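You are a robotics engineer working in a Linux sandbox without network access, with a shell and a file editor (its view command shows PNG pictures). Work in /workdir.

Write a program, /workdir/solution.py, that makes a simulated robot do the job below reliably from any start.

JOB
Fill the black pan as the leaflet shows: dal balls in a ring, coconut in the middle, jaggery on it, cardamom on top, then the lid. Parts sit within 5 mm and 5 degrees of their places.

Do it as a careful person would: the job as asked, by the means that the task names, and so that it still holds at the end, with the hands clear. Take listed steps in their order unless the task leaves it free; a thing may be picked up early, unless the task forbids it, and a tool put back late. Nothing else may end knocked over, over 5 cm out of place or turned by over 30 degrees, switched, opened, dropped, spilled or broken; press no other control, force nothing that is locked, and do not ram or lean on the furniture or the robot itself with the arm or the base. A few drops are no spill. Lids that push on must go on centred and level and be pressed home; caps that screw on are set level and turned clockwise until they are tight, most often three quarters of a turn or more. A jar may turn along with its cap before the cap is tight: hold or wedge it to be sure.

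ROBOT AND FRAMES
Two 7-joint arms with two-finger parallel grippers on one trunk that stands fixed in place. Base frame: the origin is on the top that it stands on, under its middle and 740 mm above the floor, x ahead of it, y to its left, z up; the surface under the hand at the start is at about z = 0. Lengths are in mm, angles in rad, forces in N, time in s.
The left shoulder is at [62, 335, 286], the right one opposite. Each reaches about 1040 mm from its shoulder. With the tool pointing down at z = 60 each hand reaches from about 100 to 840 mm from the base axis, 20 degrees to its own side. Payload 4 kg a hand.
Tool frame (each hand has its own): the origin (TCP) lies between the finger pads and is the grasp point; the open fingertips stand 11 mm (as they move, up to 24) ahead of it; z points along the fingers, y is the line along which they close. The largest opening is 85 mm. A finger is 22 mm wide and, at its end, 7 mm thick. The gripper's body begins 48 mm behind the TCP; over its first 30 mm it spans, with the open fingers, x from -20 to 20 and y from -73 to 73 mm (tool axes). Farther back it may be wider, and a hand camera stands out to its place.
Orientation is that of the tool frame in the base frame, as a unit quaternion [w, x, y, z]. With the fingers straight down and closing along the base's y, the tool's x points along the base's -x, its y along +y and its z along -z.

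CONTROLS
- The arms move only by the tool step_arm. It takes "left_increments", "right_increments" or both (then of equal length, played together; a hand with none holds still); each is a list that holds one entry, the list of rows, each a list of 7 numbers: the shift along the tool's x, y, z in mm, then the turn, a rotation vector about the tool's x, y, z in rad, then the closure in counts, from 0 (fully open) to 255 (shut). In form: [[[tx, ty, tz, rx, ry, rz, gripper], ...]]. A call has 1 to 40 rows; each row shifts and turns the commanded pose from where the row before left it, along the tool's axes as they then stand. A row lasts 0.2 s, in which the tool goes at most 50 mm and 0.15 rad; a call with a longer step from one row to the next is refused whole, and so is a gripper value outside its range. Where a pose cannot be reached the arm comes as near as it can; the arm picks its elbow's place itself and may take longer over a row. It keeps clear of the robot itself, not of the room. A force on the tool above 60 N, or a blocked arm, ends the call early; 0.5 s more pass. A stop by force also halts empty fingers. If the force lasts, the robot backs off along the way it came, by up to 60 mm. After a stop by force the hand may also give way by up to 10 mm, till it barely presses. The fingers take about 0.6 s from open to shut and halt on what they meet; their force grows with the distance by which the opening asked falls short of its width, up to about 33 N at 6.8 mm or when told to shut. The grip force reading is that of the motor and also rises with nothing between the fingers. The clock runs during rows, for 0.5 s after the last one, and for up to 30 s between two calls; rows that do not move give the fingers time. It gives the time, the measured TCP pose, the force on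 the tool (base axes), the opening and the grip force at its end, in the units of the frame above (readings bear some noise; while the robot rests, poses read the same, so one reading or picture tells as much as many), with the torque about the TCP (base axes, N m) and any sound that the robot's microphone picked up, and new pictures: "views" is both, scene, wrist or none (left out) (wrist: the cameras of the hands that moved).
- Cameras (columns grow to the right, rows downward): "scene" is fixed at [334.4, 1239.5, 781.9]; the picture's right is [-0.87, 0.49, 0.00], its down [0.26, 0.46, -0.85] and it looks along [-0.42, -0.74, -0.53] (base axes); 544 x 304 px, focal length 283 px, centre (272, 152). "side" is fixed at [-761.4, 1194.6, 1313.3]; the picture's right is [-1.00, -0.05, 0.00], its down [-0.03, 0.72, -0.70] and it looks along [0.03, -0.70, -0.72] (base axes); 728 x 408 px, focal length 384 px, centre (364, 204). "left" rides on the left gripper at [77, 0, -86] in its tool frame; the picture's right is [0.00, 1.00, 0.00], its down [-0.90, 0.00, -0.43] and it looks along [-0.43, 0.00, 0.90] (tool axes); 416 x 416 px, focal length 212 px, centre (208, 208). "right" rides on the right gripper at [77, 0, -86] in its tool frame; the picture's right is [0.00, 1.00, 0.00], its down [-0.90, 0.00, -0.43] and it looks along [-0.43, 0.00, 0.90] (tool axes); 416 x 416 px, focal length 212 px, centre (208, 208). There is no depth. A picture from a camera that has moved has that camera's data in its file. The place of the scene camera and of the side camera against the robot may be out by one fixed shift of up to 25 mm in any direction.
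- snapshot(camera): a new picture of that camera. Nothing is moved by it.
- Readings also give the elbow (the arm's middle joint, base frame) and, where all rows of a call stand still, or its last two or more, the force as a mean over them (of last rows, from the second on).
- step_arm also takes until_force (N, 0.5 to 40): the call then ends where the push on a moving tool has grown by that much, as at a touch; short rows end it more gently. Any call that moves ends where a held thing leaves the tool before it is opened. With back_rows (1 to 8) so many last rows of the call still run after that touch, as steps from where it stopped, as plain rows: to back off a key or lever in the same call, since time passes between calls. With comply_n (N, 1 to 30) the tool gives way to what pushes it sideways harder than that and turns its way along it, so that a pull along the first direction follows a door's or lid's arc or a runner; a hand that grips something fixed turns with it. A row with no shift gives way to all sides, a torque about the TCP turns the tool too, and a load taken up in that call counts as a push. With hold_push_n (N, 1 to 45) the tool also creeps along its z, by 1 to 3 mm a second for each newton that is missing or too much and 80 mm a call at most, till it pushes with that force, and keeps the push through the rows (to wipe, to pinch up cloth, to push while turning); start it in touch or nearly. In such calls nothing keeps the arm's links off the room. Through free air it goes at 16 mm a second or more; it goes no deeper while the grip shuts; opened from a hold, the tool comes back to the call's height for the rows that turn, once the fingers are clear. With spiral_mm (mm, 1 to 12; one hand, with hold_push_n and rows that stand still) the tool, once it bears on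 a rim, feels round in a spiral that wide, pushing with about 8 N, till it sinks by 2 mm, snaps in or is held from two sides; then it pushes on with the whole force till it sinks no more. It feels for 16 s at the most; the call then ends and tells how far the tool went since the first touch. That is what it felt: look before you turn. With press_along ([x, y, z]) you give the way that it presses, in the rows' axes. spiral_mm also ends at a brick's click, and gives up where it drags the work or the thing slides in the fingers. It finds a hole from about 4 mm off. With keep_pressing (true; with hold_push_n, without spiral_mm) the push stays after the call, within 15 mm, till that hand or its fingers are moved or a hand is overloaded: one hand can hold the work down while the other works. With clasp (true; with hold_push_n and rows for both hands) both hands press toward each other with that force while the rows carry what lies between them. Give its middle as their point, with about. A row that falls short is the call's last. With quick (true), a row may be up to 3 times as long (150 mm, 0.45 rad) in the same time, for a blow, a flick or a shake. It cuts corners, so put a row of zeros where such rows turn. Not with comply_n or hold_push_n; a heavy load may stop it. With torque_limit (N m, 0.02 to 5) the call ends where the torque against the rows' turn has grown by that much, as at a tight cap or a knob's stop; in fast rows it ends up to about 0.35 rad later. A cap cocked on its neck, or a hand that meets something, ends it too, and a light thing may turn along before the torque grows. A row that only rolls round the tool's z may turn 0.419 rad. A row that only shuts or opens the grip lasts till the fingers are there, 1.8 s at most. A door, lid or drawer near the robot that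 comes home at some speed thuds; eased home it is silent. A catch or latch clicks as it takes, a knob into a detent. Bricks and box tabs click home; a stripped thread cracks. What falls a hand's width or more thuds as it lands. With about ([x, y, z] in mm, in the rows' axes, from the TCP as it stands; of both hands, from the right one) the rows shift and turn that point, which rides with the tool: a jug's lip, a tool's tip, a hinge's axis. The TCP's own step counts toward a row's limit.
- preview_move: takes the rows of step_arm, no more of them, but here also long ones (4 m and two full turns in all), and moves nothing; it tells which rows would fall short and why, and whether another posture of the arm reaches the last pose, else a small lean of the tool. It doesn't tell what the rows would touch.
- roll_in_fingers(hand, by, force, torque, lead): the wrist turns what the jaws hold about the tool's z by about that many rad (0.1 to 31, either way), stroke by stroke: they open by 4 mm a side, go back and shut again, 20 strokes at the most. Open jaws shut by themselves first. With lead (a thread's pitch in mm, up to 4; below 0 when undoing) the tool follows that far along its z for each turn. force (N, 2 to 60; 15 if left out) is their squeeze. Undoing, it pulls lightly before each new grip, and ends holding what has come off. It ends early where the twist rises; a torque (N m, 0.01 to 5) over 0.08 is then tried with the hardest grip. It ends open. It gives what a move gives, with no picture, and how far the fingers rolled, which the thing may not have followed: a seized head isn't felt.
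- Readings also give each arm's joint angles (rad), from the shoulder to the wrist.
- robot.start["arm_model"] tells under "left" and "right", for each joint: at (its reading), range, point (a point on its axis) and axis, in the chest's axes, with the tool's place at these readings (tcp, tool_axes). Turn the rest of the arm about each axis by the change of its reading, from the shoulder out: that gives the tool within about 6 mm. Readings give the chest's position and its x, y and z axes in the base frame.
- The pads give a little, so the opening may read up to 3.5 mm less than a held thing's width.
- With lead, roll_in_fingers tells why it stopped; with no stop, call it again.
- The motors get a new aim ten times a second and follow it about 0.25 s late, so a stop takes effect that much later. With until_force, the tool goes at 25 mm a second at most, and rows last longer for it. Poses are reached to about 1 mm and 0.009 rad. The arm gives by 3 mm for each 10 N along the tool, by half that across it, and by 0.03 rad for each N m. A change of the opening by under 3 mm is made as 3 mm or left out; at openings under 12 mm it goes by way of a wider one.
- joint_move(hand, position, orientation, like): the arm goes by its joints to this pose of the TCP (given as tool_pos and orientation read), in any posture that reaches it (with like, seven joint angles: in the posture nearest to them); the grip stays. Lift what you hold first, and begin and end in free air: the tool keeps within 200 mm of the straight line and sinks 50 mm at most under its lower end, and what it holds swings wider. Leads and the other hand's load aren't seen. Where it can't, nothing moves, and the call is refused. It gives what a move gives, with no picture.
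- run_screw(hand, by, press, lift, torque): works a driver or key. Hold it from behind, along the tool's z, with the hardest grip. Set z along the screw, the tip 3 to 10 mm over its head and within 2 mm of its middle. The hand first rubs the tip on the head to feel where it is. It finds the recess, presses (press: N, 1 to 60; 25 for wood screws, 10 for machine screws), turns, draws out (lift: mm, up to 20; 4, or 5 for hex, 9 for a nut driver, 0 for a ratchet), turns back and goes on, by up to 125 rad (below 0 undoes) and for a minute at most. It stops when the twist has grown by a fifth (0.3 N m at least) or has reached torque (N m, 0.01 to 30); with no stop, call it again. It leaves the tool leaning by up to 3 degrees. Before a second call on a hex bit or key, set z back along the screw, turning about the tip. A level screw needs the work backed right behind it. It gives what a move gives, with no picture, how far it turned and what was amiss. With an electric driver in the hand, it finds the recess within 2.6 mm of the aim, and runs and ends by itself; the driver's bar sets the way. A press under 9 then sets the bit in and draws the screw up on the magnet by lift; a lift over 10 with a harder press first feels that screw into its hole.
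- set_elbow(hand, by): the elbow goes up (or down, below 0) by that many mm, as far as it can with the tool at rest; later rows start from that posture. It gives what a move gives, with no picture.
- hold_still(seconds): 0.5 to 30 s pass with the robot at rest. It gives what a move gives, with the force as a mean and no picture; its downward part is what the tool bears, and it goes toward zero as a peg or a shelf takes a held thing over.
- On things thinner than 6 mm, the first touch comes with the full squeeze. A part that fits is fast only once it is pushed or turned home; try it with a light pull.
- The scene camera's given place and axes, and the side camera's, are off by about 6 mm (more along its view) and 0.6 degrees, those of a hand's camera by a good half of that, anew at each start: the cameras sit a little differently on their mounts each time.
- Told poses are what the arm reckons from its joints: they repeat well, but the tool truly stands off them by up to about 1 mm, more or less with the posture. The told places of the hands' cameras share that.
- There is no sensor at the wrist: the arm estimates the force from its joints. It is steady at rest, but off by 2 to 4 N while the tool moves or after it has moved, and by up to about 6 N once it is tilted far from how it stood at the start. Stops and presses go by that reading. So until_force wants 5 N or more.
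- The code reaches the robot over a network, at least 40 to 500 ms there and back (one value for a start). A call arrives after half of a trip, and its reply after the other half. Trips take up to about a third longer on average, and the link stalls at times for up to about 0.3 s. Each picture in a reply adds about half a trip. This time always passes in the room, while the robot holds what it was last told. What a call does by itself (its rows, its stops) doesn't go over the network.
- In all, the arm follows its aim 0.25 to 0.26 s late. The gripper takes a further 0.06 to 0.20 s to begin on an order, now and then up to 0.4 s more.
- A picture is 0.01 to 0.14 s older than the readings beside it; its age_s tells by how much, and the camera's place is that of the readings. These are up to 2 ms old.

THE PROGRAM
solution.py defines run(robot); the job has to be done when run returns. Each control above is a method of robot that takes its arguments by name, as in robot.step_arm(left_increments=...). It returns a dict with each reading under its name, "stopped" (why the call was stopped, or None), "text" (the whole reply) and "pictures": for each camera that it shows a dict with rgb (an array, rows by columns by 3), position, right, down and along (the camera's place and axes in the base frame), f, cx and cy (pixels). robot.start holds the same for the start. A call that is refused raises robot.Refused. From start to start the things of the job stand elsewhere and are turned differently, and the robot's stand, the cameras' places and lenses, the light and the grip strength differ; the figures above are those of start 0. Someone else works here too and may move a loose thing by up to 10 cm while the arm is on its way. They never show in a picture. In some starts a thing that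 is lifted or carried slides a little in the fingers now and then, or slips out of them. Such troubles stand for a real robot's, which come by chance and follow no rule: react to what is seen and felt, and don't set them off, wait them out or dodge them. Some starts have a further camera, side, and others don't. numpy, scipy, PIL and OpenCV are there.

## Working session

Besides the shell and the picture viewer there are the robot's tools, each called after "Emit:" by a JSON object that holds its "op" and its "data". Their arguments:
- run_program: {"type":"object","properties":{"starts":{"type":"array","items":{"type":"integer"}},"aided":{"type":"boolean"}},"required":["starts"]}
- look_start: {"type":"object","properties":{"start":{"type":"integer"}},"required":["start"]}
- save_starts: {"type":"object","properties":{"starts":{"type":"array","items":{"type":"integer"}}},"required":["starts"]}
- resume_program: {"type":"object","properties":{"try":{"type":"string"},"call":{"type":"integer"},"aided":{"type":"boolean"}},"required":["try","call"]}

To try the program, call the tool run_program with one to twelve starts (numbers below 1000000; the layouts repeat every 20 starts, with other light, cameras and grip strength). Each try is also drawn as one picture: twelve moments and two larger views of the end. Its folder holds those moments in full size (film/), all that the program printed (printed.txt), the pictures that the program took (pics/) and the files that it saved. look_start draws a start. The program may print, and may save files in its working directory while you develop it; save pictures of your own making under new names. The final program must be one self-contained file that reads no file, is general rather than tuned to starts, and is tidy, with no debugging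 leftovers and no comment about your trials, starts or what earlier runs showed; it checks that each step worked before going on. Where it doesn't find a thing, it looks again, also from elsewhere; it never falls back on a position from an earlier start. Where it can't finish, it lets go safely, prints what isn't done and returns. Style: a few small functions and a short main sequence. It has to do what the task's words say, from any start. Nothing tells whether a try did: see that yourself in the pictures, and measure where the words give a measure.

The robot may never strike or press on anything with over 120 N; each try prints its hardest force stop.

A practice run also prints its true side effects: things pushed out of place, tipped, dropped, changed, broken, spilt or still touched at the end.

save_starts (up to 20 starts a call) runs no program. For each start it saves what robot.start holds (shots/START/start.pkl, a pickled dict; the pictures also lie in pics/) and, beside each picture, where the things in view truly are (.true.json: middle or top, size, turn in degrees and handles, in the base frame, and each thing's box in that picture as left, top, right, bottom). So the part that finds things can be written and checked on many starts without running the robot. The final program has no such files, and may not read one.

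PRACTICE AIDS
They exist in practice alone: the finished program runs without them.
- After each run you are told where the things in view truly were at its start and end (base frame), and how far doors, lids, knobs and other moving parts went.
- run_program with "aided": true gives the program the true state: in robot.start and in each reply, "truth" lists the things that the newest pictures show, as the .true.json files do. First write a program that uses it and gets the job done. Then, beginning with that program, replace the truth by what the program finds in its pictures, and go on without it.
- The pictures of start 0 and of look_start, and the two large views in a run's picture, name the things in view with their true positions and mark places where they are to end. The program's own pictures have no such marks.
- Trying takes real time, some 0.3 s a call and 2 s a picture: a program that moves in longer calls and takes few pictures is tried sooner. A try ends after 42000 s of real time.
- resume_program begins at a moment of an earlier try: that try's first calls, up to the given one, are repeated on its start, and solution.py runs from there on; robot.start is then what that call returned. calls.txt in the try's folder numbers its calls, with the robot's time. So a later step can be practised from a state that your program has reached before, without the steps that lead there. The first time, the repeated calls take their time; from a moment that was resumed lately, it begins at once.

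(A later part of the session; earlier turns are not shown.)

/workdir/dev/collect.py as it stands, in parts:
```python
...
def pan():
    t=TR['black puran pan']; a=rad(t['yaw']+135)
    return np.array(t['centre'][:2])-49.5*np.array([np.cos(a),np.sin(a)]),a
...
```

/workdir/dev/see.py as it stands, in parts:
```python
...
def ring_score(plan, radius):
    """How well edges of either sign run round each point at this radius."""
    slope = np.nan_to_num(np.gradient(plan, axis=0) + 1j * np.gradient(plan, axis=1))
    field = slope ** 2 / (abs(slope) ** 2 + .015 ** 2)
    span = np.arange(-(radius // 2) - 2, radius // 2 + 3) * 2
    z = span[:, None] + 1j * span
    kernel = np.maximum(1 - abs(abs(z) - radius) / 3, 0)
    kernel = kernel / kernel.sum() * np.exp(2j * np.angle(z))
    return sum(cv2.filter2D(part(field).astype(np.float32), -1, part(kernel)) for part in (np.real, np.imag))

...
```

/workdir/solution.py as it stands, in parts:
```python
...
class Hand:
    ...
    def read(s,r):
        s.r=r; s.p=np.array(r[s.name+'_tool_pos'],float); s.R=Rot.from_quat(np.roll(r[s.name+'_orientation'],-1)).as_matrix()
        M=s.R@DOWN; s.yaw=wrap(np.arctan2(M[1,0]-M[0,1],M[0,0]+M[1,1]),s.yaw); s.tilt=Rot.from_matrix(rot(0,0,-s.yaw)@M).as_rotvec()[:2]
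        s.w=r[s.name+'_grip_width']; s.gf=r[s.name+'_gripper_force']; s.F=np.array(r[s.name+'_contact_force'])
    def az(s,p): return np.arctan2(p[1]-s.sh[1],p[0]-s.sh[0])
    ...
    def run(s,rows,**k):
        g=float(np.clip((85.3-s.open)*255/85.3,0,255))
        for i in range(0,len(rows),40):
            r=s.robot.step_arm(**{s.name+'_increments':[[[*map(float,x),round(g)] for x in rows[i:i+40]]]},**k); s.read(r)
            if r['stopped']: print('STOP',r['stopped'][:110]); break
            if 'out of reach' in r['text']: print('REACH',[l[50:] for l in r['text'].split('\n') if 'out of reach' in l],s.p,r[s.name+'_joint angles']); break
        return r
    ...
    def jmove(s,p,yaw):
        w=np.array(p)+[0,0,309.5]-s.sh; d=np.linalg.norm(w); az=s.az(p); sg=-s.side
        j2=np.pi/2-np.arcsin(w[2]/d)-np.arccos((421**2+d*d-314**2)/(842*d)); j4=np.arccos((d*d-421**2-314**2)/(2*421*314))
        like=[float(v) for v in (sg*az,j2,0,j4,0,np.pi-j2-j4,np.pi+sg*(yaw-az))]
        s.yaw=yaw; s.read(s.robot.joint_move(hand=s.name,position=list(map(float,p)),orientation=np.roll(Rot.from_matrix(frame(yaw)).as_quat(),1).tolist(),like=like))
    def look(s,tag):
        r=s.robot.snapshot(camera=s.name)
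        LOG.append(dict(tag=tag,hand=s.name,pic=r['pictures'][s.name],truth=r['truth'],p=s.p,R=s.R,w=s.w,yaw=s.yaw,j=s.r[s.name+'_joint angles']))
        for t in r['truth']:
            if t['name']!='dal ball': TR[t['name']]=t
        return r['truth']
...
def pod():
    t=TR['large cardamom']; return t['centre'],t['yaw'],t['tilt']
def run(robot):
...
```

View /workdir/v/s.png

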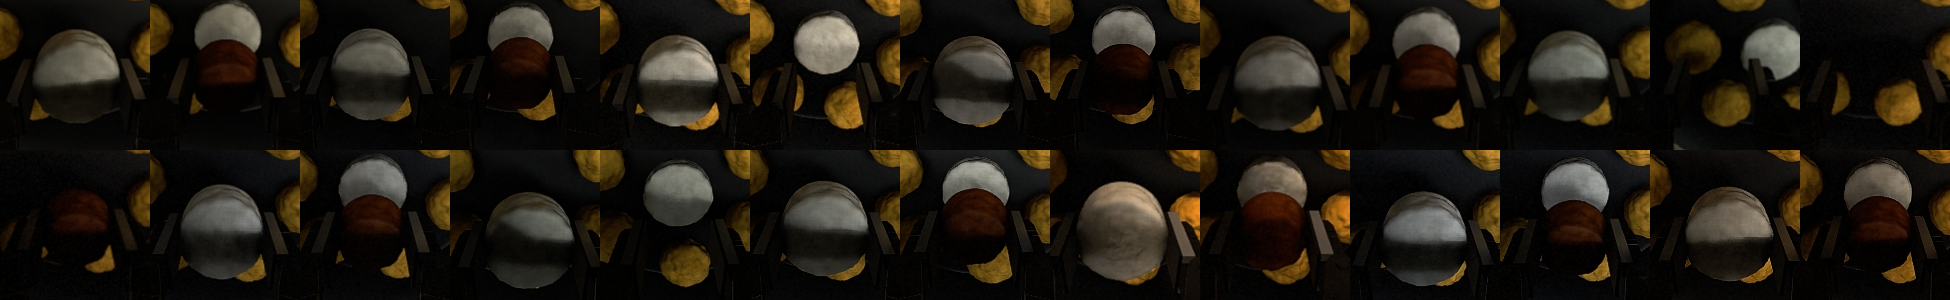

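```bash
cd /workdir; cat > dev/core.py <<'E'
"""Fill the black pan: six dal balls in a ring, coconut, jaggery, cardamom, then the lid.

Everything is found with the hand cameras, which are first calibrated on the pan's rim.
Lengths are in mm and angles in rad, in the base frame.
"""
from types import SimpleNamespace

import cv2
import numpy as np
from scipy.optimize import least_squares
from scipy.spatial.transform import Rotation

rad, norm, PI = np.radians, np.linalg.norm, np.pi

# The leaflet's layout, about the pan's middle and from the direction of its handle.
RING_RADIUS, RING_TURN, POD_TURN = 69, rad(-15), rad(-45)
STEPS = ['ball'] * 6 + ['coconut', 'jaggery', 'cardamom', 'lid']

# Shapes are lists of (radius, height) rings.
PAN_RIM, PAN_FLOOR = [(114.7, 49.5)], 4.9
LID_RIM, LID_SEAT, KNOB_GRIP = [(120.5, 10.5)], 42.5, 68
TRAY_HALF, TRAY_FLOOR, TRAY_WALL, TRAY_STAND = np.array([120., 150.]), 4.2, 12.5, np.array([-74.5, -105])
POD_LENGTH, POD_WIDTH = 21, 9
PARTS = {  # the grip is only just under the width: the food is soft
    'ball': SimpleNamespace(width=45, height=33, grip=42.2, tips=3.8, shape=[
        (22.5 * np.cos(a), 14 + 16.5 * np.sin(a)) for a in np.linspace(-1, 1.3, 9)]),
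    'coconut': SimpleNamespace(width=54, height=20, grip=49.8, tips=2.8, shape=[(26.5, 17)]),
    'jaggery': SimpleNamespace(width=42, height=22, grip=38.2, tips=2.5, shape=[(20.3, 1), (16.3, 21)]),
}
NEAR = 3.2  # measured distance at which a part counts as in its place


class Trouble(Exception):
    """A step cannot be finished."""


# ---------------------------------------------------------------- geometry

def rot(*vector):
    return Rotation.from_rotvec(vector).as_matrix()


def unit(angle):
    return np.stack([np.cos(angle), np.sin(angle)], -1)


def turned(xy, angle):
    return np.asarray(xy)[..., :2] @ rot(0, 0, angle)[:2, :2].T


def at(xy, z):
    xy = np.asarray(xy, float)[..., :2]
    return np.concatenate([xy, np.broadcast_to(z, xy.shape[:-1])[..., None]], -1)


def apart(a, b):
    return norm(np.asarray(a)[..., :2] - np.asarray(b)[..., :2], axis=-1)


def wrap(angle, middle=0., period=2 * PI):
    return (angle - middle + period / 2) % period - period / 2 + middle


def ramp(value, zero, one):
    return np.clip((value - zero) / (one - zero), 0, 1)


def grid(xs, ys):
    return np.stack(np.meshgrid(xs, ys, indexing='ij'), -1)


DOWN = np.diag([-1., 1, -1])
ROUND = unit(np.linspace(0, 2 * PI, 72, endpoint=False))
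TABLE = grid(np.arange(100, 620, 2.), np.arange(-640, 680, 2.))


def frame(yaw, tilt=(0, 0)):
    """Tool axes: fingers down, tilted, then turned about the vertical."""
    return rot(0, 0, yaw) @ rot(*tilt, 0) @ DOWN


def tilt_of(axes, yaw):
    return Rotation.from_matrix(rot(0, 0, -yaw) @ axes @ DOWN).as_rotvec()[:2]


def tip(opening):
    """How far the fingertips stand ahead of the TCP."""
    return 11 + (np.sqrt(57.15 ** 2 - (37.7 - (85 - opening) / 2) ** 2) - 43) * 13 / 14.1


# ---------------------------------------------------------------- the hands

class Hand:
    def __init__(self, robot, name):
        self.robot, self.name = robot, name
        self.side = 1 if name == 'left' else -1
        self.shoulder = np.array([60, 330 * self.side, 286.])
        self.opening, self.yaw = 85, 0
        self.mount, self.white = np.zeros(6), np.ones(3)
        self.read(robot.start)

    def read(self, reply):
        self.pos = np.array(reply[self.name + '_tool_pos'], float)
        self.axes = Rotation.from_quat(np.roll(reply[self.name + '_orientation'], -1)).as_matrix()
        m = self.axes @ DOWN
        self.yaw = wrap(np.arctan2(m[1, 0] - m[0, 1], m[0, 0] + m[1, 1]), self.yaw)
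        self.tilt = tilt_of(self.axes, self.yaw)
        self.width = reply[self.name + '_grip_width']
        self.holding = reply[self.name + '_gripper_force'] > .25

    def bearing(self, pos):
        return np.arctan2(pos[1] - self.shoulder[1], pos[0] - self.shoulder[0])

    def twist(self, yaw, pos):
        """The last joint's angle, from one end of its range."""
        return self.side * (yaw - self.bearing(pos))

    def wound(self, yaw, pos, period=2 * PI):
        """The equivalent yaw that lies best within the last joint's range."""
        return wrap(yaw, self.bearing(pos) + self.side * (period / 2 + (rad(30) if period < 4 else 0)), period)

    def leaned(self, pos, axes):
        """The axes, leaned outward as far as needed to keep the wrist off the shoulder."""
        hinge = at(unit(self.bearing(pos) + PI / 2), 0)
        for angle in np.arange(0, .6, .01):
            leaned = rot(*hinge * angle) @ axes
            if norm(pos - 309.5 * leaned[:, 2] - self.shoulder) >= 254:
                break
        return leaned

    def play(self, rows, **stops):
        closure = round(float(np.clip(255 * (1 - self.opening / 85.3), 0, 255)))
        rows = [[*map(float, row), closure] for row in rows]
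        reply = self.robot.step_arm(**{self.name + '_increments': [rows]}, **stops)
        self.read(reply)
        return reply['stopped'] or ''

    def rows_to(self, pos, yaw, tilt, step):
        start, end = np.r_[self.pos, self.yaw, self.tilt], np.r_[pos, yaw, tilt]
        count = int(max(norm((end - start)[:3]) / step, norm((end - start)[3:]) / .12)) + 1
        here, axes = self.pos, self.axes
        for pose in np.linspace(start, end, count + 1)[1:41]:
            there, next_axes = pose[:3], self.leaned(pose[:3], frame(pose[3], pose[4:]))
            self.yaw = pose[3]
            yield np.r_[axes.T @ (there - here), Rotation.from_matrix(axes.T @ next_axes).as_rotvec()]
            here, axes = there, next_axes

    def move(self, pos, yaw=None, tilt=(0, 0), step=40, **stops):
        """Go straight to a pose; tell whether the hand got there."""
        yaw = self.yaw if yaw is None else yaw
        for _ in range(4):
            before = self.pos
            stopped = self.play(self.rows_to(pos, yaw, tilt, step), **stops)
            if norm(self.pos - pos) < (1 if stopped else 2.5) and abs(self.yaw - yaw) < .1:
                return True
            if 'limit' in stopped or 'blocked' in stopped or norm(self.pos - before) < 1.5:
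                break
        return False

    def shift(self, rise, step=20):
        return self.move(self.pos + [0, 0, rise], self.yaw, self.tilt, step)

    def lower(self, pos, force=6):
        """Go down slowly until there or touching; tell how much height is left."""
        self.move(pos, self.yaw, self.tilt, 5, until_force=force)
        return self.pos[2] - pos[2]

    def travel(self, pos, yaw, tilt=(0, 0)):
        """Cross to a pose at the greater of the two heights."""
        height = max(pos[2], self.pos[2])
        if height > self.pos[2] + 25:
            self.shift(min(height - self.pos[2], 80), 40)
        arrived = self.move(at(pos, height), yaw, tilt)
        if arrived and height > pos[2] + 1:
            arrived = self.move(pos, yaw, tilt, 30)
        return arrived

    def grip(self, opening):
        self.opening = opening
        if self.play([np.zeros(6)]):
            self.play([np.zeros(6)])

    def look(self):
        return View(self.robot.snapshot(camera=self.name)['pictures'][self.name], self)

    def look_at(self, xy, height, yaw, back=50):
        """A picture with the camera this far back from being right over a point."""
        self.travel(at(xy, height) + frame(yaw) @ [back - 77, 0, 0], yaw)
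        return self.look()

    def park(self):
        place = np.array([430, 520 * self.side, 320.])
        self.travel(place, self.bearing(place) + self.side * rad(70))

    def straighten(self):
        """Take the posture with the elbow up, from which all later moves are planned."""
        wrist = self.pos + [0, 0, 309.5] - self.shoulder
        reach, yaw = norm(wrist), self.bearing(self.pos) + self.side * rad(70)
        upper = PI / 2 - np.arcsin(wrist[2] / reach) - np.arccos((421 ** 2 + reach ** 2 - 314 ** 2) / (842 * reach))
        elbow = np.arccos((reach ** 2 - 421 ** 2 - 314 ** 2) / (2 * 421 * 314))
        like = [-self.side * self.bearing(self.pos), upper, 0, elbow, 0, PI - upper - elbow, rad(110)]
        self.yaw = yaw
        self.read(self.robot.joint_move(
            hand=self.name, position=self.pos.tolist(), like=list(map(float, like)),
            orientation=np.roll(Rotation.from_matrix(frame(yaw)).as_quat(), 1).tolist()))


# ---------------------------------------------------------------- seeing

class View:
    """A hand camera's picture: its geometry, colour maps, and what the fingers hide."""

    def __init__(self, picture, hand):
        self.picture = picture
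        self.middle = np.array([picture['cx'], picture['cy']]) - .5
        self.aim(hand.mount)
        self.rgb = cv2.GaussianBlur(picture['rgb'].astype(np.float32), (0, 0), .7)
        r, g, b = np.log(self.rgb / hand.white + 4).transpose(2, 0, 1)
        red, yellow = r - g, g - b
        self.maps = {
            'light': g, 'dark': -(g + b) / 2, 'pale': b - r, 'grey': ramp(r - b, .5, .2),
            'ball': ramp(yellow, .6, 1) * ramp(red, .6, .48) * ramp(red, .08, .2),
            'jaggery': ramp(red, .3, .55),
            'pod': ramp(yellow / 4 - red, .04, .24) * ramp(red, .2, .1)}
        self.hidden = np.zeros(g.shape, np.uint8)
        self.hidden[278:] = 1
        for side in (-1, 1):
            finger = [(x, side * (hand.width / 2 + y), tip(hand.width) - z)
                      for x in (-12, 12) for y, z in ((-.5, 0), (8, 0), (-.5, 40), (22, 40))]
            pixels = self.project(hand.pos + finger @ hand.axes.T).astype(np.int32)
            cv2.fillConvexPoly(self.hidden, cv2.convexHull(pixels), 1)

    def aim(self, mount):
        axes = np.array([self.picture[key] for key in ('right', 'down', 'along')])
        self.pos, self.axes = self.picture['position'] + mount[:3] @ axes, rot(*mount[3:]) @ axes

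    def project(self, points):
        seen = (points - self.pos) @ self.axes.T
        return seen[..., :2] / np.maximum(seen[..., 2:], 1) * self.picture['f'] + self.middle

    def on_plane(self, pixels, z):
        rays = at((pixels - self.middle) / self.picture['f'], 1) @ self.axes
        return self.pos + rays * (z - self.pos[2]) / rays[..., 2:]

    def sample(self, name, points):
        """A map's values at a grid of points, NaN where they are not seen."""
        image = np.where(self.hidden, np.nan, self.maps[name]).astype(np.float32)
        return cv2.remap(image, self.project(points).astype(np.float32), None, cv2.INTER_LINEAR, borderValue=np.nan)


def filtered(plan, kernel):
    return cv2.filter2D(np.nan_to_num(plan).astype(np.float32), -1, kernel, borderType=cv2.BORDER_CONSTANT)


def offsets(reach):
    span = 2. * np.arange(-(reach // 2), reach // 2 + 1)
    return grid(span, span)


def band(plan, inner, outer):
    """Mean of a top view of the table between two radii round each point."""
    radius = norm(offsets(outer), axis=-1)
    kernel = 1. * (radius >= inner) * (radius <= outer)
    seen = filtered(np.isfinite(plan), kernel)
    return filtered(plan, kernel) / np.where(seen > .35 * kernel.sum(), seen, np.nan)


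def ring_score(plan, radius):
    """How well edges of either sign run round each point at this radius."""
    slope = np.nan_to_num(np.gradient(plan, axis=0) + 1j * np.gradient(plan, axis=1))
    field = slope ** 2 / (abs(slope) ** 2 + .015 ** 2)
    around = offsets(radius + 4) @ [1, 1j]
    kernel = ramp(abs(abs(around) - radius), 3, 0)
    kernel = kernel / kernel.sum() * np.exp(2j * np.angle(around))
    return filtered(field.real, kernel.real) + filtered(field.imag, kernel.imag)


def peaks(score, least, spacing):
    score = np.nan_to_num(score)
    while score.max() > least:
        xy = TABLE[np.unravel_index(score.argmax(), score.shape)]
        yield xy
        score[apart(TABLE, xy) < spacing] = 0


def edges(view, name, points, normals, reach, either=False):
    """Offset along each normal to a map's steepest fall, and the height of that fall."""
    steps = np.linspace(-reach, reach, 41)
    profile = view.sample(name, points[:, None] + at(normals, 0)[:, None] * steps[:, None])
    span = max(1, round(14 / reach))
    fall = profile[:, :-2 * span] - profile[:, 2 * span:]
    whole = np.isfinite(fall).all(1)
    fall = np.nan_to_num(abs(fall) if either else fall)
    best = fall.max(1, keepdims=True)
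    close = abs(np.arange(fall.shape[1]) - fall.argmax(1)[:, None]) <= 2 * span
    weight = np.maximum(fall - .7 * best, 0) * close + 1e-9
    return weight @ steps[span:-span] / weight.sum(1), best[:, 0] * whole


def robust_solve(rows, values, weight):
    share = weight
    for _ in range(8):
        change = np.linalg.solve(rows.T * share @ rows + 1e-3 * np.eye(rows.shape[1]), rows.T * share @ values)
        share = weight / (1 + (values - rows @ change) ** 2)
    return change, share


def fit_round(view, name, base, shape, reaches=(9, 6, 4), least=.1, either=False):
    """Fit the outline of an upright round thing, starting from where its base is thought to be."""
    base, grown = np.array(base, float), 0
    radii, heights = np.array(shape, float).T
    for reach in reaches:
        outermost = (((ROUND @ (base - view.pos)[:2])[:, None] + radii) / (view.pos[2] - base[2] - heights)).argmax(1)
        points = base + at(ROUND * (radii[outermost, None] + grown), heights[outermost])
        offset, strength = edges(view, name, points, ROUND, reach, either)
        change, share = robust_solve(np.r_[at(ROUND, 1), [[0, 0, 1]]], np.r_[offset, -grown], np.r_[strength > least, 3.])
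        base[:2] += change[:2]
        grown += change[2]
    found = points + at(ROUND * offset[:, None], 0)
    return SimpleNamespace(pos=base, grown=grown, quality=share[:-1].mean(), points=found[share[:-1] > .3])


def find_pan(view):
    plan = view.sample('dark', at(TABLE, PAN_RIM[0][1]))
    for xy in peaks(band(plan, 98, 108) - band(plan, 118, 128), .4, 100):
        fit = fit_round(view, 'dark', at(xy, 0), PAN_RIM)
        if fit.quality > .25:
            return fit


def find_handle(view, pan):
    """Direction of the pan's handle: a dark bar with lighter table on both sides."""
    angles, radii = rad(np.arange(360.)), np.arange(155, 250, 6.)[:, None]
    beside = [view.sample('dark', at(pan[:2] + unit(angles) * radii[..., None] + unit(angles + PI / 2) * side, 42))
              for side in (-5, 5, -19, 19)]
    score = np.nansum(np.minimum(*beside[:2]) - np.maximum(*beside[2:]), 0) / len(radii)
    angle = angles[score.argmax()]
    (left, sharp_left), (right, sharp_right) = (
        edges(view, 'dark', at(pan[:2] + unit(angle) * radii + normal * 12, 42), normal + 0 * radii, 7)
        for normal in (unit(angle + PI / 2), unit(angle - PI / 2)))
    good = np.minimum(sharp_left, sharp_right) > .1
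    if score.max() > .45 and good.sum() > 5:
        return angle + np.median(((left - right) / 2 / radii[:, 0])[good])


def find_tray(view):
    plan, scores = view.sample('grey', at(TABLE, 12)) - .5, {}
    for yaw in rad(np.arange(-18, 19, 6)):
        outside = (abs(turned(offsets(200), -yaw)) - TRAY_HALF).max(-1)
        inner, outer = 1. * (abs(outside + 13) < 9), 1. * (abs(outside - 12) < 8)
        scores[yaw] = filtered(plan, (inner - outer) / inner.sum())
    yaw = max(scores, key=lambda key: scores[key].max())
    xy = next(peaks(scores[yaw], .45, 100), None)
    if xy is None:
        return None
    sides = np.repeat(unit(np.arange(4) * PI / 2), 15, 0)
    border = (sides + np.tile(np.linspace(-.8, .8, 15), 4)[:, None] * sides[:, ::-1]) * TRAY_HALF
    for reach in (14, 7, 5):
        normals, points = turned(sides, yaw), turned(border, yaw)
        offset, strength = edges(view, 'grey', at(xy + points, 12), normals, reach)
        lever = (turned(points, PI / 2) * normals).sum(1) / 100
        change, share = robust_solve(np.c_[normals, lever, np.ones(60)], offset, 1. * (strength > .08))
        xy, yaw = xy + change[:2], yaw + change[2] / 100
    return SimpleNamespace(pos=xy, yaw=yaw) if share.mean() > .35 else None


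def fit_part(view, kind, base):
    if kind == 'coconut':
        return fit_round(view, 'light', base, PARTS[kind].shape, (4, 3, 2.5), .03, either=True)
    return fit_round(view, kind, base, PARTS[kind].shape, (7, 5, 4))


def find_parts(view, kind, table):
    """Where parts of a kind stand, the clearest first."""
    points = at(TABLE, TRAY_FLOOR + 17)
    if kind == 'coconut':
        score = ring_score(view.sample('light', points), 26) * band(view.sample('grey', points), 0, 22)
    else:
        plan = view.sample(kind, points)
        score = band(plan, 0, 16) - band(plan, 28, 34)
    fits = [fit_part(view, kind, at(xy, floor_at(table, xy))) for xy in peaks(score * within_work(table), .45, 35)]
    least = .6 if kind == 'coconut' else .4
    return [fit.pos for fit in sorted(fits, key=lambda fit: -fit.quality) if fit.quality > least and abs(fit.grown) < 4]


def fit_pod(view, xy, floor):
    """The cardamom's middle and the direction of its long axis, from its green patch."""
    around = grid(*[np.arange(-22, 22.1, .4)] * 2)
    green = np.nan_to_num(view.sample('pod', at(xy[:2] + around, floor + 4)))
    count, labels, stats, _ = cv2.connectedComponentsWithStats((green > .3).astype(np.uint8))
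    if count < 2:
        return None
    weight = green * (labels == 1 + stats[1:, cv2.CC_STAT_AREA].argmax())
    middle = (around * weight[..., None]).sum((0, 1)) / weight.sum()
    moment = (((around - middle) @ [1, 1j]) ** 2 * weight).sum()
    if 35 < weight.sum() * .4 ** 2 < 260:
        return SimpleNamespace(pos=at(xy[:2] + middle, floor), axis=np.angle(moment) / 2)


def find_pod(view, table):
    plan = view.sample('pod', at(TABLE, TRAY_FLOOR + 4))
    for xy in peaks((band(plan, 0, 4) - band(plan, 14, 20)) * within_work(table), .3, 30):
        pod = fit_pod(view, xy, floor_at(table, xy))
        if pod:
            return pod


def find_lid(view):
    """The lid on the table: a black knob in the middle of a steel ring."""
    plan = view.sample('dark', at(TABLE, 62))
    for xy in peaks(band(plan, 0, 12) - band(plan, 26, 32), .4, 40):
        fit = fit_round(view, 'pale', at(xy, 0), LID_RIM, least=.05)
        if fit.quality > .4 and abs(fit.grown) < 4:
            return fit.pos


# ---------------------------------------------------------------- what is known of the table

def on_tray(table, xy):
    return turned(np.asarray(xy)[..., :2] - table.tray.pos, -table.tray.yaw)


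def from_tray(table, xy):
    return table.tray.pos + turned(xy, table.tray.yaw)


def within_work(table):
    """Where parts are looked for: not on the leaflet behind the work, nor in what stands beside the tray."""
    x, y = np.moveaxis(on_tray(table, TABLE), -1, 0)
    return (x < TRAY_HALF[0] + 45) & (y > -TRAY_HALF[1] - 30) | (apart(TABLE, table.pan) < 120)


def floor_at(table, xy):
    if apart(xy, table.pan) < PAN_RIM[0][0]:
        return PAN_FLOOR
    return TRAY_FLOOR if (abs(on_tray(table, xy)) < TRAY_HALF).all() else 0.


def place_of(table, step):
    """Where the base of this step's part belongs."""
    if step < 6:
        return at(table.pan + RING_RADIUS * unit(table.handle + RING_TURN + step * PI / 3), PAN_FLOOR)
    return at(table.pan, PAN_FLOOR + sum(PARTS[kind].height for kind in STEPS[6:step]))


def obstacles(table, besides):
    """Points on the tops of all that the hand must miss, leaving out the part at `besides`."""
    line = np.linspace(-1, 1, 120)[:, None]
    frame_line = np.concatenate([side + line * side[::-1] for side in unit(np.arange(4) * PI / 2)])
    points = [at(from_tray(table, frame_line * (TRAY_HALF - inset)), TRAY_WALL) for inset in (0, 4.5)]
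    points.append(at(from_tray(table, TRAY_STAND + 14.5 * ROUND), 17))
    points.append(at(from_tray(table, line * [150, 0] - [0, TRAY_HALF[1] + 37]), 80))
    points += [at(table.pan + radius * ROUND, z) for radius, z in ((100, 8), (107, 28), (114, 50), (118, 50))]
    points.append(at(table.pan + unit(table.handle) * (195 + 75 * line), 55))
    for kind, pos in table.loose + table.in_pan:
        if apart(pos, besides) > 12:
            points += [pos + at(ROUND * radius, z + 3) for radius, z in PARTS[kind].shape[::2]]
    return np.concatenate(points)


def room(points, tips, axes, opening):
    """The least gap between the hand, with its fingertips at `tips`, and the points."""
    x, y, z = ((points - tips) @ axes).T
    depth = np.interp(-z, [35, 36, 84, 85], [11, 19.5, 19.5, 38])
    span = np.minimum(opening / 2 + np.interp(-z, [0, 12, 37, 50, 88], [7, 8, 20, 31, 50]), 73)
    return np.max([abs(x) - depth, abs(y) - span, z], 0).min()


def yaws(hand, pos, step=10):
    return hand.bearing(pos) + hand.side * rad(np.arange(25, 336, step))


def best_yaw(hand, table, tips, opening, besides, tilt=None):
    """The yaw that leaves the fingers room, keeps them level and turns the wrist least."""
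    points = obstacles(table, besides)

    def cost(yaw):
        axes = hand.leaned(tips + [0, 0, 20], frame(yaw)) if tilt is None else frame(yaw, tilt)
        return 20 * abs(axes[2, 1]) + abs(hand.twist(yaw, tips) - rad(70)) - min(room(points, tips, axes, opening), 8)
    return min(yaws(hand, tips), key=cost)


# ---------------------------------------------------------------- looking about

def locate_pan(hand, table):
    for xy in (table.pan, (400, -120), (400, 200), (300, 50)):
        fit = find_pan(hand.look_at(xy, 280, hand.wound(rad(-45), xy, PI)))
        if fit:
            table.pan = fit.pos[:2]
            return
    raise Trouble('the pan was not found')


def solve_mount(views, rims, pan):
    """The camera's offset on its mount that makes all views agree on the rim; and their misfit."""
    radius, height = PAN_RIM[0]

    def misfit(x):
        for view in views:
            view.aim(x[:6])
        gaps = [apart(view.on_plane(rim, height), x[6:8]) - x[8] for view, rim in zip(views, rims)]
        return np.concatenate(gaps + [x[:3] / 3, x[3:6] / .006, [(x[8] - radius) / .7]])
    best = least_squares(misfit, np.r_[np.zeros(6), pan, radius], loss='soft_l1', f_scale=.5, x_scale='jac')
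    return best.x[:6], np.percentile(abs(misfit(best.x)), 90)


def calibrate(hand, table):
    """Find the camera's true place from four views of the rim, and its colour cast from the pan's floor."""
    for _ in range(4):
        locate_pan(hand, table)
        views = [hand.look_at(table.pan, height, hand.bearing(table.pan) + hand.side * rad(turn), back)
                 for turn, height, back in ((270, 200, 50), (200, 110, 40), (110, 200, 50), (35, 110, 40))]
        fits = [find_pan(view) for view in views]
        if not all(fits):
            continue
        mount, misfit = solve_mount(views, [view.project(fit.points) for view, fit in zip(views, fits)], table.pan)
        if misfit < 1.2 and norm(mount[:3]) < 20:
            floor = views[0].project(at(table.pan + offsets(50), PAN_FLOOR)).astype(int)
            grey = views[0].rgb[floor[..., 1], floor[..., 0]].mean((0, 1))
            hand.mount, hand.white = mount, grey / grey[1]
            return
    raise Trouble(f'the {hand.name} camera could not be calibrated')


def inspect_pan(hand, table):
    """Look into the pan from above and measure where it and its handle are."""
    for attempt in range(5):
        view = hand.look_at(table.pan, 190, hand.wound(table.handle - rad(80), table.pan, PI))
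        fit = find_pan(view)
        if not fit:
            locate_pan(hand, table)
            continue
        moved, table.pan = apart(fit.pos, table.pan), fit.pos[:2]
        handle = find_handle(view, table.pan)
        table.handle = table.handle + rad(70) if handle is None else handle
        if handle is not None and moved < 25:
            return view
    raise Trouble('the pan and its handle were not seen clearly')


def first_open_step(hand, table):
    """The first of the round parts that is not in its place, going by a fresh look."""
    view = inspect_pan(hand, table)
    table.in_pan = [(kind, pos) for kind in PARTS for pos in find_parts(view, kind, table)
                    if apart(pos, table.pan) < 110 and (kind == 'ball' or apart(pos, table.pan) > 20)]
    for step, kind in ((6, 'coconut'), (7, 'jaggery')):
        place = place_of(table, step)
        if kind == 'coconut':
            fit = fit_round(view, 'light', place, PARTS[kind].shape, (14, 7, 3))
        else:
            fit = fit_round(view, kind, place, PARTS[kind].shape, (14, 7, 4))
        if fit.quality > .45 and abs(fit.grown) < 3.5 and apart(fit.pos, place) <= 20:
            table.in_pan.append((kind, fit.pos))
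    for step, kind in enumerate(STEPS[:8]):
        if not any(k == kind and apart(pos, place_of(table, step)) < table.near[step] for k, pos in table.in_pan):
            return step
    return 8


def tray_views(hand, table):
    """Views of the tray and the table round it, each from another place."""
    for shift, height, turn in (((10, 0), 240, 45), ((0, -50), 200, 100), ((0, 70), 240, 200), ((-90, 60), 280, 290)):
        xy = table.tray.pos + shift
        view = hand.look_at(xy, height, hand.bearing(xy) + hand.side * rad(turn), 70)
        table.tray = find_tray(view) or table.tray
        table.loose = [(kind, pos) for kind in PARTS for pos in find_parts(view, kind, table)
                       if apart(pos, table.pan) > 120]
        yield view


def locate_tray(hand, table):
    for shift in ((0, -300), (0, -420), (60, -200), (-80, -300)):
        xy = table.pan + shift
        table.tray = find_tray(hand.look_at(xy, 280, hand.bearing(xy) + hand.side * rad(45), 70))
        if table.tray:
            return
    raise Trouble('the tray was not found')


# ---------------------------------------------------------------- the round parts

def choose_part(hand, table, step):
    """The part for this step: one that lies astray in the pan, else one from the tray."""
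    kind, place = STEPS[step], place_of(table, step)
    taken = [place_of(table, other) for other in range(6) if other != step]
    astray = [pos for k, pos in table.in_pan if k == kind and apart(np.array(taken), pos).min() > 15]
    if astray:
        return min(astray, key=lambda pos: apart(pos, place))
    for _ in tray_views(hand, table):
        found = [pos for k, pos in table.loose if k == kind]
        if found:
            return max(found, key=lambda pos: pos[1]) if kind == 'ball' else found[0]
    return None


def pick(hand, table, kind, base, squeeze):
    """Look closely, take the part gently and lift it; tell whether it came along."""
    part = PARTS[kind]
    opening = part.width + (9 if apart(base, table.pan) < 120 else 14)
    yaw = best_yaw(hand, table, base + [0, 0, part.tips], opening, base)
    axes = hand.leaned(base + [0, 0, 25], frame(yaw))
    to_tcp = [0, 0, part.tips + 11 * abs(axes[2, 0]) / 2] - axes[:, 2] * tip(part.grip)
    hand.opening = opening
    if not hand.travel(base + to_tcp + [0, 0, 58], yaw, tilt_of(axes, yaw)):
        return False
    fit = fit_part(hand.look(), kind, base)
    if fit.quality < .3 or apart(fit.pos, base) > 8:
        return False
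    grasp = fit.pos + to_tcp
    hand.move(grasp + [0, 0, 42], yaw, hand.tilt)
    if hand.lower(grasp) < 2.5:
        hand.grip(part.grip - squeeze)
        hand.shift(60, 25)
        if hand.holding:
            return True
        hand.lower(grasp + [0, 0, 2])
        hand.grip(opening)
    hand.move(grasp + [0, 0, 70], yaw, hand.tilt, 20)
    return False


def put(hand, table, step, source):
    """Carry the held part low to its place, make sure that the pan is still there, and set it down."""
    part, tilt = PARTS[STEPS[step]], hand.tilt
    lean = abs(hand.axes[2, 0])
    for _ in range(3):
        tips = place_of(table, step) + [0, 0, part.tips + 11 * lean / 2 + .6]
        yaw = best_yaw(hand, table, tips, part.width + 6, source, tilt)
        target = tips - frame(yaw, tilt)[:, 2] * tip(part.grip)
        hand.travel(at(target, max(hand.pos[2], target[2] + 40)), yaw, tilt)
        fit = find_pan(hand.look())
        if not hand.holding or not fit or apart(fit.pos, table.pan) < 4:
            break
        table.pan = fit.pos[:2]
    if hand.holding:
        hand.lower(target)
    hand.grip(part.width + 6)
    hand.move(at(hand.pos, 115), hand.yaw, hand.tilt, 20)


def fill(hand, table):
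    """Put in balls, coconut and jaggery, checking all of them after each one."""
    tries, drops = [0] * 8, [0] * 8
    while (step := first_open_step(hand, table)) < 8:
        table.step, kind = step, STEPS[step]
        tries[step] += 1
        if tries[step] > 9:
            raise Trouble(f'the {kind} could not be brought to its place')
        table.near[step] = min(NEAR + .3 * (tries[step] - 1), 4.5)
        base = choose_part(hand, table, step)
        if base is None:
            continue
        if pick(hand, table, kind, base, min(.4 * drops[step], 1.5)):
            put(hand, table, step, base)
        else:
            drops[step] += 1
E
cat > dev/lidpart.py <<'E'


# ---------------------------------------------------------------- the lid

def pan_under_lid(view, table):
    """The pan's middle, from the ring of balls seen through the glass."""
    balls = np.array([pos[:2] for pos in find_parts(view, 'ball', table) if apart(pos, table.pan) < 190]).reshape(-1, 2)
    ring = np.array([place_of(table, step)[:2] for step in range(6)])
    shifts = (balls[:, None] - ring).reshape(-1, 2)
    agreeing = [shifts[apart(shifts, shift) < 6] for shift in sorted(shifts, key=norm)]
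    best = max(agreeing, key=len, default=[])
    return table.pan + best.mean(0) if len(best) >= 3 else table.pan


def locate_lid(hand, table):
    for shift, height in (((0, 290), 200), ((40, 200), 280), ((40, 400), 280), ((-100, 290), 280)):
        xy = table.pan + shift
        pos = find_lid(hand.look_at(xy, height, hand.bearing(xy) + rad(50)))
        if pos is not None:
            return pos
    return None


def lid_on_pan(hand, table):
    """The lid's outline if it lies on the pan, well or badly."""
    view = hand.look_at(table.pan, 190, hand.wound(table.handle - rad(80), table.pan, PI), 20)
    shifted = pan_under_lid(view, table)
    if apart(shifted, table.pan) > 2.5:
        table.pan = shifted
    fit = fit_round(view, 'pale', at(table.pan, LID_SEAT), LID_RIM, (40, 16, 8, 4), .05)
    return fit if fit.quality > .35 and abs(fit.grown) < 12 else None


def carry_lid(hand, table, base):
    """Take the lid by its knob, centre it over the pan and let it down until it bears."""
    yaw = (hand.bearing(base) + hand.bearing(table.pan)) / 2 + rad(70)
    hand.opening = 70
    hand.travel(base + [0, 0, KNOB_GRIP + 42], yaw)
    fit = fit_round(hand.look(), 'pale', base, LID_RIM, least=.05)
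    if fit.quality < .25 or apart(fit.pos, base) > 8:
        return
    if hand.lower(fit.pos + [0, 0, KNOB_GRIP]) < 8:
        hand.grip(0)
    hand.move(at(hand.pos, LID_SEAT + KNOB_GRIP + 35), yaw, step=20)
    if hand.width > 20 and hand.holding:
        hand.move(at(table.pan, hand.pos[2]), yaw, step=25)
        view = hand.look()
        shifted = pan_under_lid(view, table)
        if apart(shifted, table.pan) > 4:
            table.pan = shifted
        held = fit_round(view, 'pale', hand.pos - [0, 0, KNOB_GRIP], LID_RIM, least=.05)
        aim = table.pan + ((hand.pos - held.pos)[:2] if held.quality > .25 else 0)
        hand.move(at(aim, LID_SEAT + KNOB_GRIP + 18), yaw, step=15)
        hand.lower(at(aim, LID_SEAT + KNOB_GRIP - 1))
    hand.grip(70)
    hand.move(at(hand.pos, 190), yaw, step=20)


def cover(hand, table):
    fit = None
    for _ in range(6):
        base = fit.pos if fit else locate_lid(hand, table)
        if base is not None:
            carry_lid(hand, table, base)
        fit = lid_on_pan(hand, table)
        if fit and apart(fit.pos, table.pan) < NEAR and abs(fit.grown) < 2:
            return
    raise Trouble('the lid could not be seated')
E
cat > dev/mainpart.py <<'E'


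# ---------------------------------------------------------------- the job

def prepare(left, right, table):
    for hand in (left, right):
        hand.move(at(hand.pos, 340), 0)
    for hand in (left, right):
        hand.move(np.array([440, 420 * hand.side, 340.]), 0)
        hand.straighten()
    calibrate(left, table)
    left.park()
    calibrate(right, table)
    locate_tray(right, table)


def withdraw(hand):
    """Set down whatever is still held, and take the hand clear of the work."""
    if hand.holding:
        hand.lower(at(hand.pos, 25))
        hand.grip(min(hand.width + 10, 85))
    hand.park()


def run(robot):
    left, right = Hand(robot, 'left'), Hand(robot, 'right')
    table = SimpleNamespace(pan=np.array([400., 40]), handle=PI / 4, tray=None, loose=[], in_pan=[],
                            near=[NEAR] * 8, step=0)
    try:
        prepare(left, right, table)
        fill(right, table)
        table.step = 8
        garnish(left, right, table)
        table.step = 9
        right.park()
        cover(left, table)
    except (Trouble, robot.Refused) as reason:
        print(f'Not done: {", ".join(STEPS[table.step:])} ({reason}).')
    for hand in sorted((left, right), key=lambda hand: not hand.holding):
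        withdraw(hand)
E
cat > dev/podpart.py <<'E'


def garnish(left, right, table):
    pass
E
cat > dev/trace.py <<'E'


# ---- development tracing
import functools, pickle, os
np.set_printoptions(precision=1, suppress=True, linewidth=220)
OUT = open('trace.txt', 'w', buffering=1); DEPTH = [0]; CALLS = [0]
def fmt(v):
    if isinstance(v, Hand): return v.name[0].upper()
    if isinstance(v, View): return 'view'
    if isinstance(v, SimpleNamespace):
        return 'T' if hasattr(v, 'near') else '<' + ' '.join(f'{k}={fmt(x)}' for k, x in vars(v).items() if k != 'points') + '>'
    if isinstance(v, (float, np.floating)): return f'{v:.2f}'
    if isinstance(v, (list, tuple)): return '(' + ' '.join(map(fmt, v))[:400] + ')'
    return str(v)[:80].replace('\n', ' ')
def say(*a): print(CALLS[0], ' ' * DEPTH[0], *map(fmt, a), file=OUT)
def traced(f):
    @functools.wraps(f)
    def g(*a, **k):
        DEPTH[0] += 1
        try: r = f(*a, **k)
        finally: DEPTH[0] -= 1
        say(f.__name__, [x for x in a if not isinstance(x, (View, list))], '->', r)
        if f.__name__ == 'first_open_step':
            t = a[1]; say('   pan', t.pan, np.degrees(t.handle), 'off', np.array([min([apart(p, place_of(t, s)) for k, p in t.in_pan if k == STEPS[s]] or [99]) for s in range(8)]))
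            pickle.dump((t, [(h.mount, h.white, h.yaw, h.opening) for h in HANDS], CALLS[0]), open('state.pkl', 'wb'))
        return r
    return g
for _n in 'solve_mount first_open_step choose_part pick put fit_part find_tray lid_on_pan pan_under_lid locate_lid carry_lid find_pod fit_pod plan_pod take_pod pod_roll roll_over set_pod'.split():
    if _n in globals() and _n != 'fit_part': globals()[_n] = traced(globals()[_n])
HANDS = []
_init, _play, _move, _grip, _look = Hand.__init__, Hand.play, Hand.move, Hand.grip, Hand.look
def __init(s, *a): _init(s, *a); HANDS.append(s)
def _wrapcall(robot, name):
    f = getattr(robot, name)
    def g(**k):
        r = f(**k); CALLS[0] += 1; g.last = LAST[0] = r
        if 'out of reach' in r.get('text', ''): say('REACH', [l[50:200] for l in r['text'].split('\n') if 'out of reach' in l][0][-75:], HANDS[0].pos, HANDS[1].pos)
        if r.get('stopped'): say('STOP', r['stopped'][15:85])
        return r
    return g
LAST = [None]
def __move(s, pos, *a, **k):
    r = _move(s, pos, *a, **k)
    if not r: say('short', s, pos, s.pos - pos, str(k))
    return r
def __grip(s, w): _grip(s, w); say('grip', w, s.width, LAST[0][s.name + '_gripper_force'], s.pos, np.degrees(s.yaw))
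Hand.__init__, Hand.move, Hand.grip = __init, __move, __grip
_run = run
def run(robot):
    R = SimpleNamespace(start=robot.start, Refused=robot.Refused, **{n: _wrapcall(robot, n) for n in ('step_arm', 'snapshot', 'joint_move')})
    (globals().get('dev_run') or _run)(R)
E
cat > dev/mk.sh <<'E'
#!/bin/bash
cd /workdir; cat dev/core.py dev/podpart.py dev/lidpart.py dev/mainpart.py "$@" > solution.py; python3 -m py_compile solution.py && wc -l solution.py
E
chmod +x dev/mk.sh; dev/mk.sh dev/trace.py
```

```text
819 solution.py
```

Emit:
{"op": "run_program", "data": {"starts": [14]}}

```text
start 14: the program ran to its end; ended at 480 s after 309 calls; force stops 0; side effects: none; picture: runs/023_start14/film.png
truly, at the start (base frame, mm): black puran pan middle [410.0, 65.0, 25.0], turned -90.0 degrees; dal ball middle [283.0, -160.0, 21.0], turned 90.0 degrees; dal ball middle [283.0, -235.0, 21.0], turned 140.0 degrees; dal ball middle [358.0, -160.0, 21.0], turned -170.0 degrees; dal ball middle [358.0, -235.0, 21.0], turned -120.0 degrees; dal ball middle [433.0, -160.0, 21.0], turned -70.0 degrees; dal ball middle [433.0, -235.0, 21.0], turned -20.0 degrees; coconut cake middle [423.0, -335.0, 14.0], turned 90.0 degrees; jaggery block middle [336.0, -312.0, 15.0], turned 90.0 degrees; large cardamom middle [335.0, -422.0, 4.0], turned 112.0 degrees; glass lid middle [365.0, 320.0, 34.0], turned -90.0 degrees; ingredient tray middle [358.0, -260.0, 9.0], turned -90.0 degrees; puran leaflet middle [651.0, -99.0, 133.0], turned -90.0 degrees; orange t-shirt middle [378.0, -568.0, 36.0], its own corners (two of the hem, then the upper outer ends) [[373.0, -489.0, 5.0], [381.0, -561.0, 5.0], [279.0, -617.0, 5.0], [454.0, -513.0, 5.0]], the middle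 of its top edge [355.0, -652.0, 9.0], 21% lying open; washing basket middle [368.0, -565.0, 40.0], turned -180.0 degrees
truly, at the end (base frame, mm): black puran pan middle [410.0, 61.0, 25.0], turned -90.0 degrees; dal ball middle [435.0, 61.0, 22.0], turned 109.0 degrees; dal ball middle [351.0, -29.0, 24.0], turned 74.0 degrees; dal ball middle [314.0, 61.0, 22.0], turned -153.0 degrees; dal ball middle [313.0, -10.0, 22.0], turned -46.0 degrees; dal ball middle [376.0, 96.0, 22.0], turned -161.0 degrees; dal ball middle [433.0, -7.0, 22.0], turned -14.0 degrees; coconut cake middle [369.0, -59.0, 31.0], turned -3.0 degrees; jaggery block middle [336.0, -312.0, 15.0], turned 90.0 degrees; large cardamom middle [335.0, -422.0, 4.0], turned 112.0 degrees; glass lid middle [365.0, 320.0, 34.0], turned -90.0 degrees; orange t-shirt middle [378.0, -568.0, 36.0], its own corners (two of the hem, then the upper outer ends) [[373.0, -489.0, 5.0], [381.0, -561.0, 5.0], [279.0, -617.0, 5.0], [454.0, -513.0, 5.0]], the middle of its top edge [355.0, -652.0, 9.0], 21% lying open; washing basket middle [368.0, -565.0, 40.0], turned -180.0 degrees; red napkin middle [393.0, 579.0, 15.0], its own corners [[360.0, 550.0, 1.0], [303.0, 609.0, 7.0], [362.0, 640.0, 3.0], [485.0, 483.0, 1.0]], 33% lying open; ingredient tray middle [358.0, -260.0, 9.0], turned -90.0 degrees
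Not done: ball, ball, coconut, jaggery, cardamom, lid (the ball could not be brought to its place).
```

```bash
cd /workdir; cut -c1-190 runs/023_start14/trace.txt | grep -v "find_tray" | head -120
```

```text
21  solve_mount ([374.8  26.6]) -> ([-0.5  1.3  8.5 -0.   0.   0. ] 0.45)
38  solve_mount ([376.5  27.1]) -> ([ 1.7  1.1 -2.8 -0.   0.   0. ] 0.37)
44  first_open_step (R T) -> 0
44     pan [375.8  29.6] 45.19 off [99 99 99 99 99 99 99 99]
47  choose_part (R T 0) -> [ 284.1 -160.9    4.2]
53   grip 42.20 44.00 2.90 [ 284.4 -161.1   30.3] 2.18
54  pick (R T ball [ 284.1 -160.9    4.2] 0.00) -> True
58   grip 51 51.20 0.00 [435.7  65.3  31.4] 21.45
59  put (R T 0 [ 284.1 -160.9    4.2]) -> None
62  first_open_step (R T) -> 1
62     pan [376.   29.2] 45.24 off [  1.   70.  120.3 138.4 119.4  68.4  99.   99. ]
65  choose_part (R T 1) -> [ 433.7 -160.9    4.2]
71   grip 42.20 44.00 2.70 [ 434.8 -160.9   30.7] -0.57
72  pick (R T ball [ 433.7 -160.9    4.2] 0.00) -> True
76   grip 51 51.20 0.10 [376.5  98.4  31.8] -91.46
77  put (R T 1 [ 433.7 -160.9    4.2]) -> None
80  first_open_step (R T) -> 2
80     pan [375.9  29.4] 45.18 off [  0.9   1.7  70.6 120.5 119.1  68.2  99.   99. ]
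83  choose_part (R T 2) -> [ 359.4 -161.1    4.2]
89   grip 42.20 44.00 2.00 [ 360.1 -162.6   31.1] -45.43
90  pick (R T ball [ 359.4 -161.1    4.2] 0.00) -> True
94   grip 51 51.20 0.10 [317.   63.2  31. ] -28.13
95  put (R T 2 [ 359.4 -161.1    4.2]) -> None
98  first_open_step (R T) -> 3
98     pan [375.9  29.3] 45.20 off [  1.1   1.8   1.   69.  118.8  68.   99.   99. ]
101  choose_part (R T 3) -> [ 359.  -236.3    4.2]
107   grip 42.20 44.00 2.60 [ 358.4 -237.3   29.9] -47.80
108  pick (R T ball [ 359.  -236.3    4.2] 0.00) -> True
112   grip 51 51.20 0.10 [315.   -6.6  31.5] 26.49
113  put (R T 3 [ 359.  -236.3    4.2]) -> None
116  first_open_step (R T) -> 4
116     pan [376.   29.3] 45.18 off [ 1.1  1.8  0.9  3.1 69.3 67.9 99.  99. ]
119  choose_part (R T 4) -> [ 284.  -236.2    4.2]
125   grip 42.20 43.60 2.50 [ 285.7 -236.5   30.2] -31.94
126  pick (R T ball [ 284.  -236.2    4.2] 0.00) -> True
130   grip 51 51.20 0.00 [377.5 -40.9  31.7] -82.46
131  put (R T 4 [ 284.  -236.2    4.2]) -> None
134  first_open_step (R T) -> 3
134     pan [376.1  29.5] 45.15 off [ 1.   1.7  0.9  3.2  2.8 66.3 99.  99. ]
134  choose_part (R T 3) -> [314.6  -7.8   4.9]
140   grip 42.20 43.60 2.40 [315.2  -4.6  31.7] 26.71
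141  pick (R T ball [314.6  -7.8   4.9] 0.00) -> True
145   grip 51 51.20 0.00 [316.7  -5.3  31.6] 26.71
146  put (R T 3 [314.6  -7.8   4.9]) -> None
149  first_open_step (R T) -> 5
149     pan [376.   29.3] 45.16 off [ 1.1  1.8  1.   2.4  2.6 66.5 99.  99. ]
152  choose_part (R T 5) -> [ 434.4 -236.5    4.2]
158   grip 42.20 43.60 2.70 [ 435.4 -237.    29.8] -30.85
159  pick (R T ball [ 434.4 -236.5    4.2] 0.00) -> True
163   grip 51 51.20 0.00 [435.5  -4.4  30.4] -24.37
164  put (R T 5 [ 434.4 -236.5    4.2]) -> None
167  first_open_step (R T) -> 6
167     pan [375.9  29.6] 45.15 off [ 1.   1.8  0.9  2.6  2.8  1.7 99.  99. ]
170  choose_part (R T 6) -> [ 423.7 -335.3    4.2]
176   grip 49.80 49.20 6.90 [ 423.6 -335.7   28.4] -85.70
177   STOP 2 (right hand): the held thing left the tool; the commanded pose is no
179   STOP 11 (right hand): the force on the tool changed by as much as was asked
180   STOP 2 (right hand): the force on the tool changed by as much as was asked;
180   short R [ 423.6 -336.1   29.7] [ 0.1  0.2 13.6] {'until_force': 6}
181   grip 68 68.00 0.20 [ 423.7 -335.9   43.3] -85.70
182  pick (R T coconut [ 423.7 -335.3    4.2] 0.00) -> False
185  first_open_step (R T) -> 6
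185     pan [376.1  29.2] 45.16 off [ 1.   1.6  1.   2.4  2.6  1.8 99.  99. ]
188  choose_part (R T 6) -> [ 424.2 -335.3    4.2]
194   grip 49.40 49.60 2.10 [ 424.5 -335.5   29.1] -45.39
195  pick (R T coconut [ 424.2 -335.3    4.2] 0.40) -> True
196   STOP 10 (right hand): the held thing left the tool; the commanded pose is n
199   grip 60 60.00 0.10 [375.9  28.9  88. ] -56.46
200  put (R T 6 [ 424.2 -335.3    4.2]) -> None
203  first_open_step (R T) -> 4
203     pan [375.8  29.3] 45.20 off [ 0.9  1.8  0.9  2.4 11.   1.6 99.  99. ]
203  choose_part (R T 4) -> [378.8 -29.1   4.9]
208   STOP 8 (right hand): the force on the tool changed by as much as was asked;
209   STOP 4 (right hand): the force on the tool changed by as much as was asked;
211   grip 42.20 43.60 2.60 [376.5 -31.   31.3] -112.17
212  pick (R T ball [378.8 -29.1   4.9] 0.00) -> True
215   STOP 13 (right hand): the held thing left the tool; the commanded pose is n
216   grip 51 50.80 0.00 [376.2 -40.2  31.6] -92.75
217  put (R T 4 [378.8 -29.1   4.9]) -> None
220  first_open_step (R T) -> 4
220     pan [376.   25.5] 44.89 off [ 0.8  1.8  0.9  2.2  4.6  2.  99.  99. ]
220  choose_part (R T 4) -> [377.3 -39.1   4.9]
226   grip 42.20 43.20 3.10 [374.4 -41.7  30.5] -102.66
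227  pick (R T ball [377.3 -39.1   4.9] 0.00) -> True
230   STOP 4 (right hand): the force on the tool changed by as much as was asked;
231   STOP 2 (right hand): the force on the tool changed by as much as was asked;
231   short R [375.9 -43.5  31.2] [-0.7  0.  45.7] {'until_force': 6}
232   grip 51 50.80 0.00 [375.1 -43.4  77. ] -82.87
233  put (R T 4 [377.3 -39.1   4.9]) -> None
236  first_open_step (R T) -> 4
236     pan [375.7  25.7] 44.89 off [ 0.7  1.7  0.9  2.3 45.4  1.7 99.  99. ]
236  choose_part (R T 4) -> [389.1   0.    4.9]
242   grip 42.20 43.60 2.90 [389.    0.3  31. ] -20.04
243  pick (R T ball [389.1   0.    4.9] 0.00) -> True
246   STOP 5 (right hand): the force on the tool changed by as much as was asked;
247   STOP 3 (right hand): the force on the tool changed by as much as was asked;
248   STOP 2 (right hand): the force on the tool changed by as much as was asked;
248   short R [375.6 -43.3  31.2] [ 0.1  0.6 43.7] {'until_force': 6}
249   grip 51 50.80 0.20 [375.6 -43.3  75.1] -92.43
250  put (R T 4 [389.1   0.    4.9]) -> None
253  first_open_step (R T) -> 4
253     pan [375.9  25.5] 44.88 off [ 0.7  1.8  0.8  2.5 25.1  1.5 99.  99. ]
253  choose_part (R T 4) -> [353.1 -32.6   4.9]
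259   STOP 2 (right hand): the force on the tool changed by as much as was asked;
259   short R [356.3 -32.8  30.6] [ 0.1 -0.3 39.8] {'until_force': 6}
260  pick (R T ball [353.1 -32.6   4.9] 0.00) -> False
263  first_open_step (R T) -> 4
263     pan [376.   25.5] 44.88 off [ 0.7  1.7  1.   2.4 25.4  1.4 96.3 99. ]
263  choose_part (R T 4) -> [353.3 -31.8   4.9]
269   grip 41.80 41.60 0.00 [353.6 -33.   30.7] -59.33
272   grip 54 53.60 0.10 [355.  -33.4  32.5] -59.33
273  pick (R T ball [353.3 -31.8   4.9] 0.40) -> False
276  first_open_step (R T) -> 4
276     pan [376.1  25.6] 44.86 off [ 0.7  1.7  1.   2.4 24.   1.8 99.  99. ]
276  choose_part (R T 4) -> [354.4 -32.7   4.9]
281   STOP 2 (right hand): the force on the tool changed by as much as was asked;
282   STOP 3 (right hand): the force on the tool changed by as much as was asked;
282   short R [357.8 -31.8  30.6] [ 0.1  0.7 42.3] {'until_force': 6}
283  pick (R T ball [354.4 -32.7   4.9] 0.80) -> False
286  first_open_step (R T) -> 4
```

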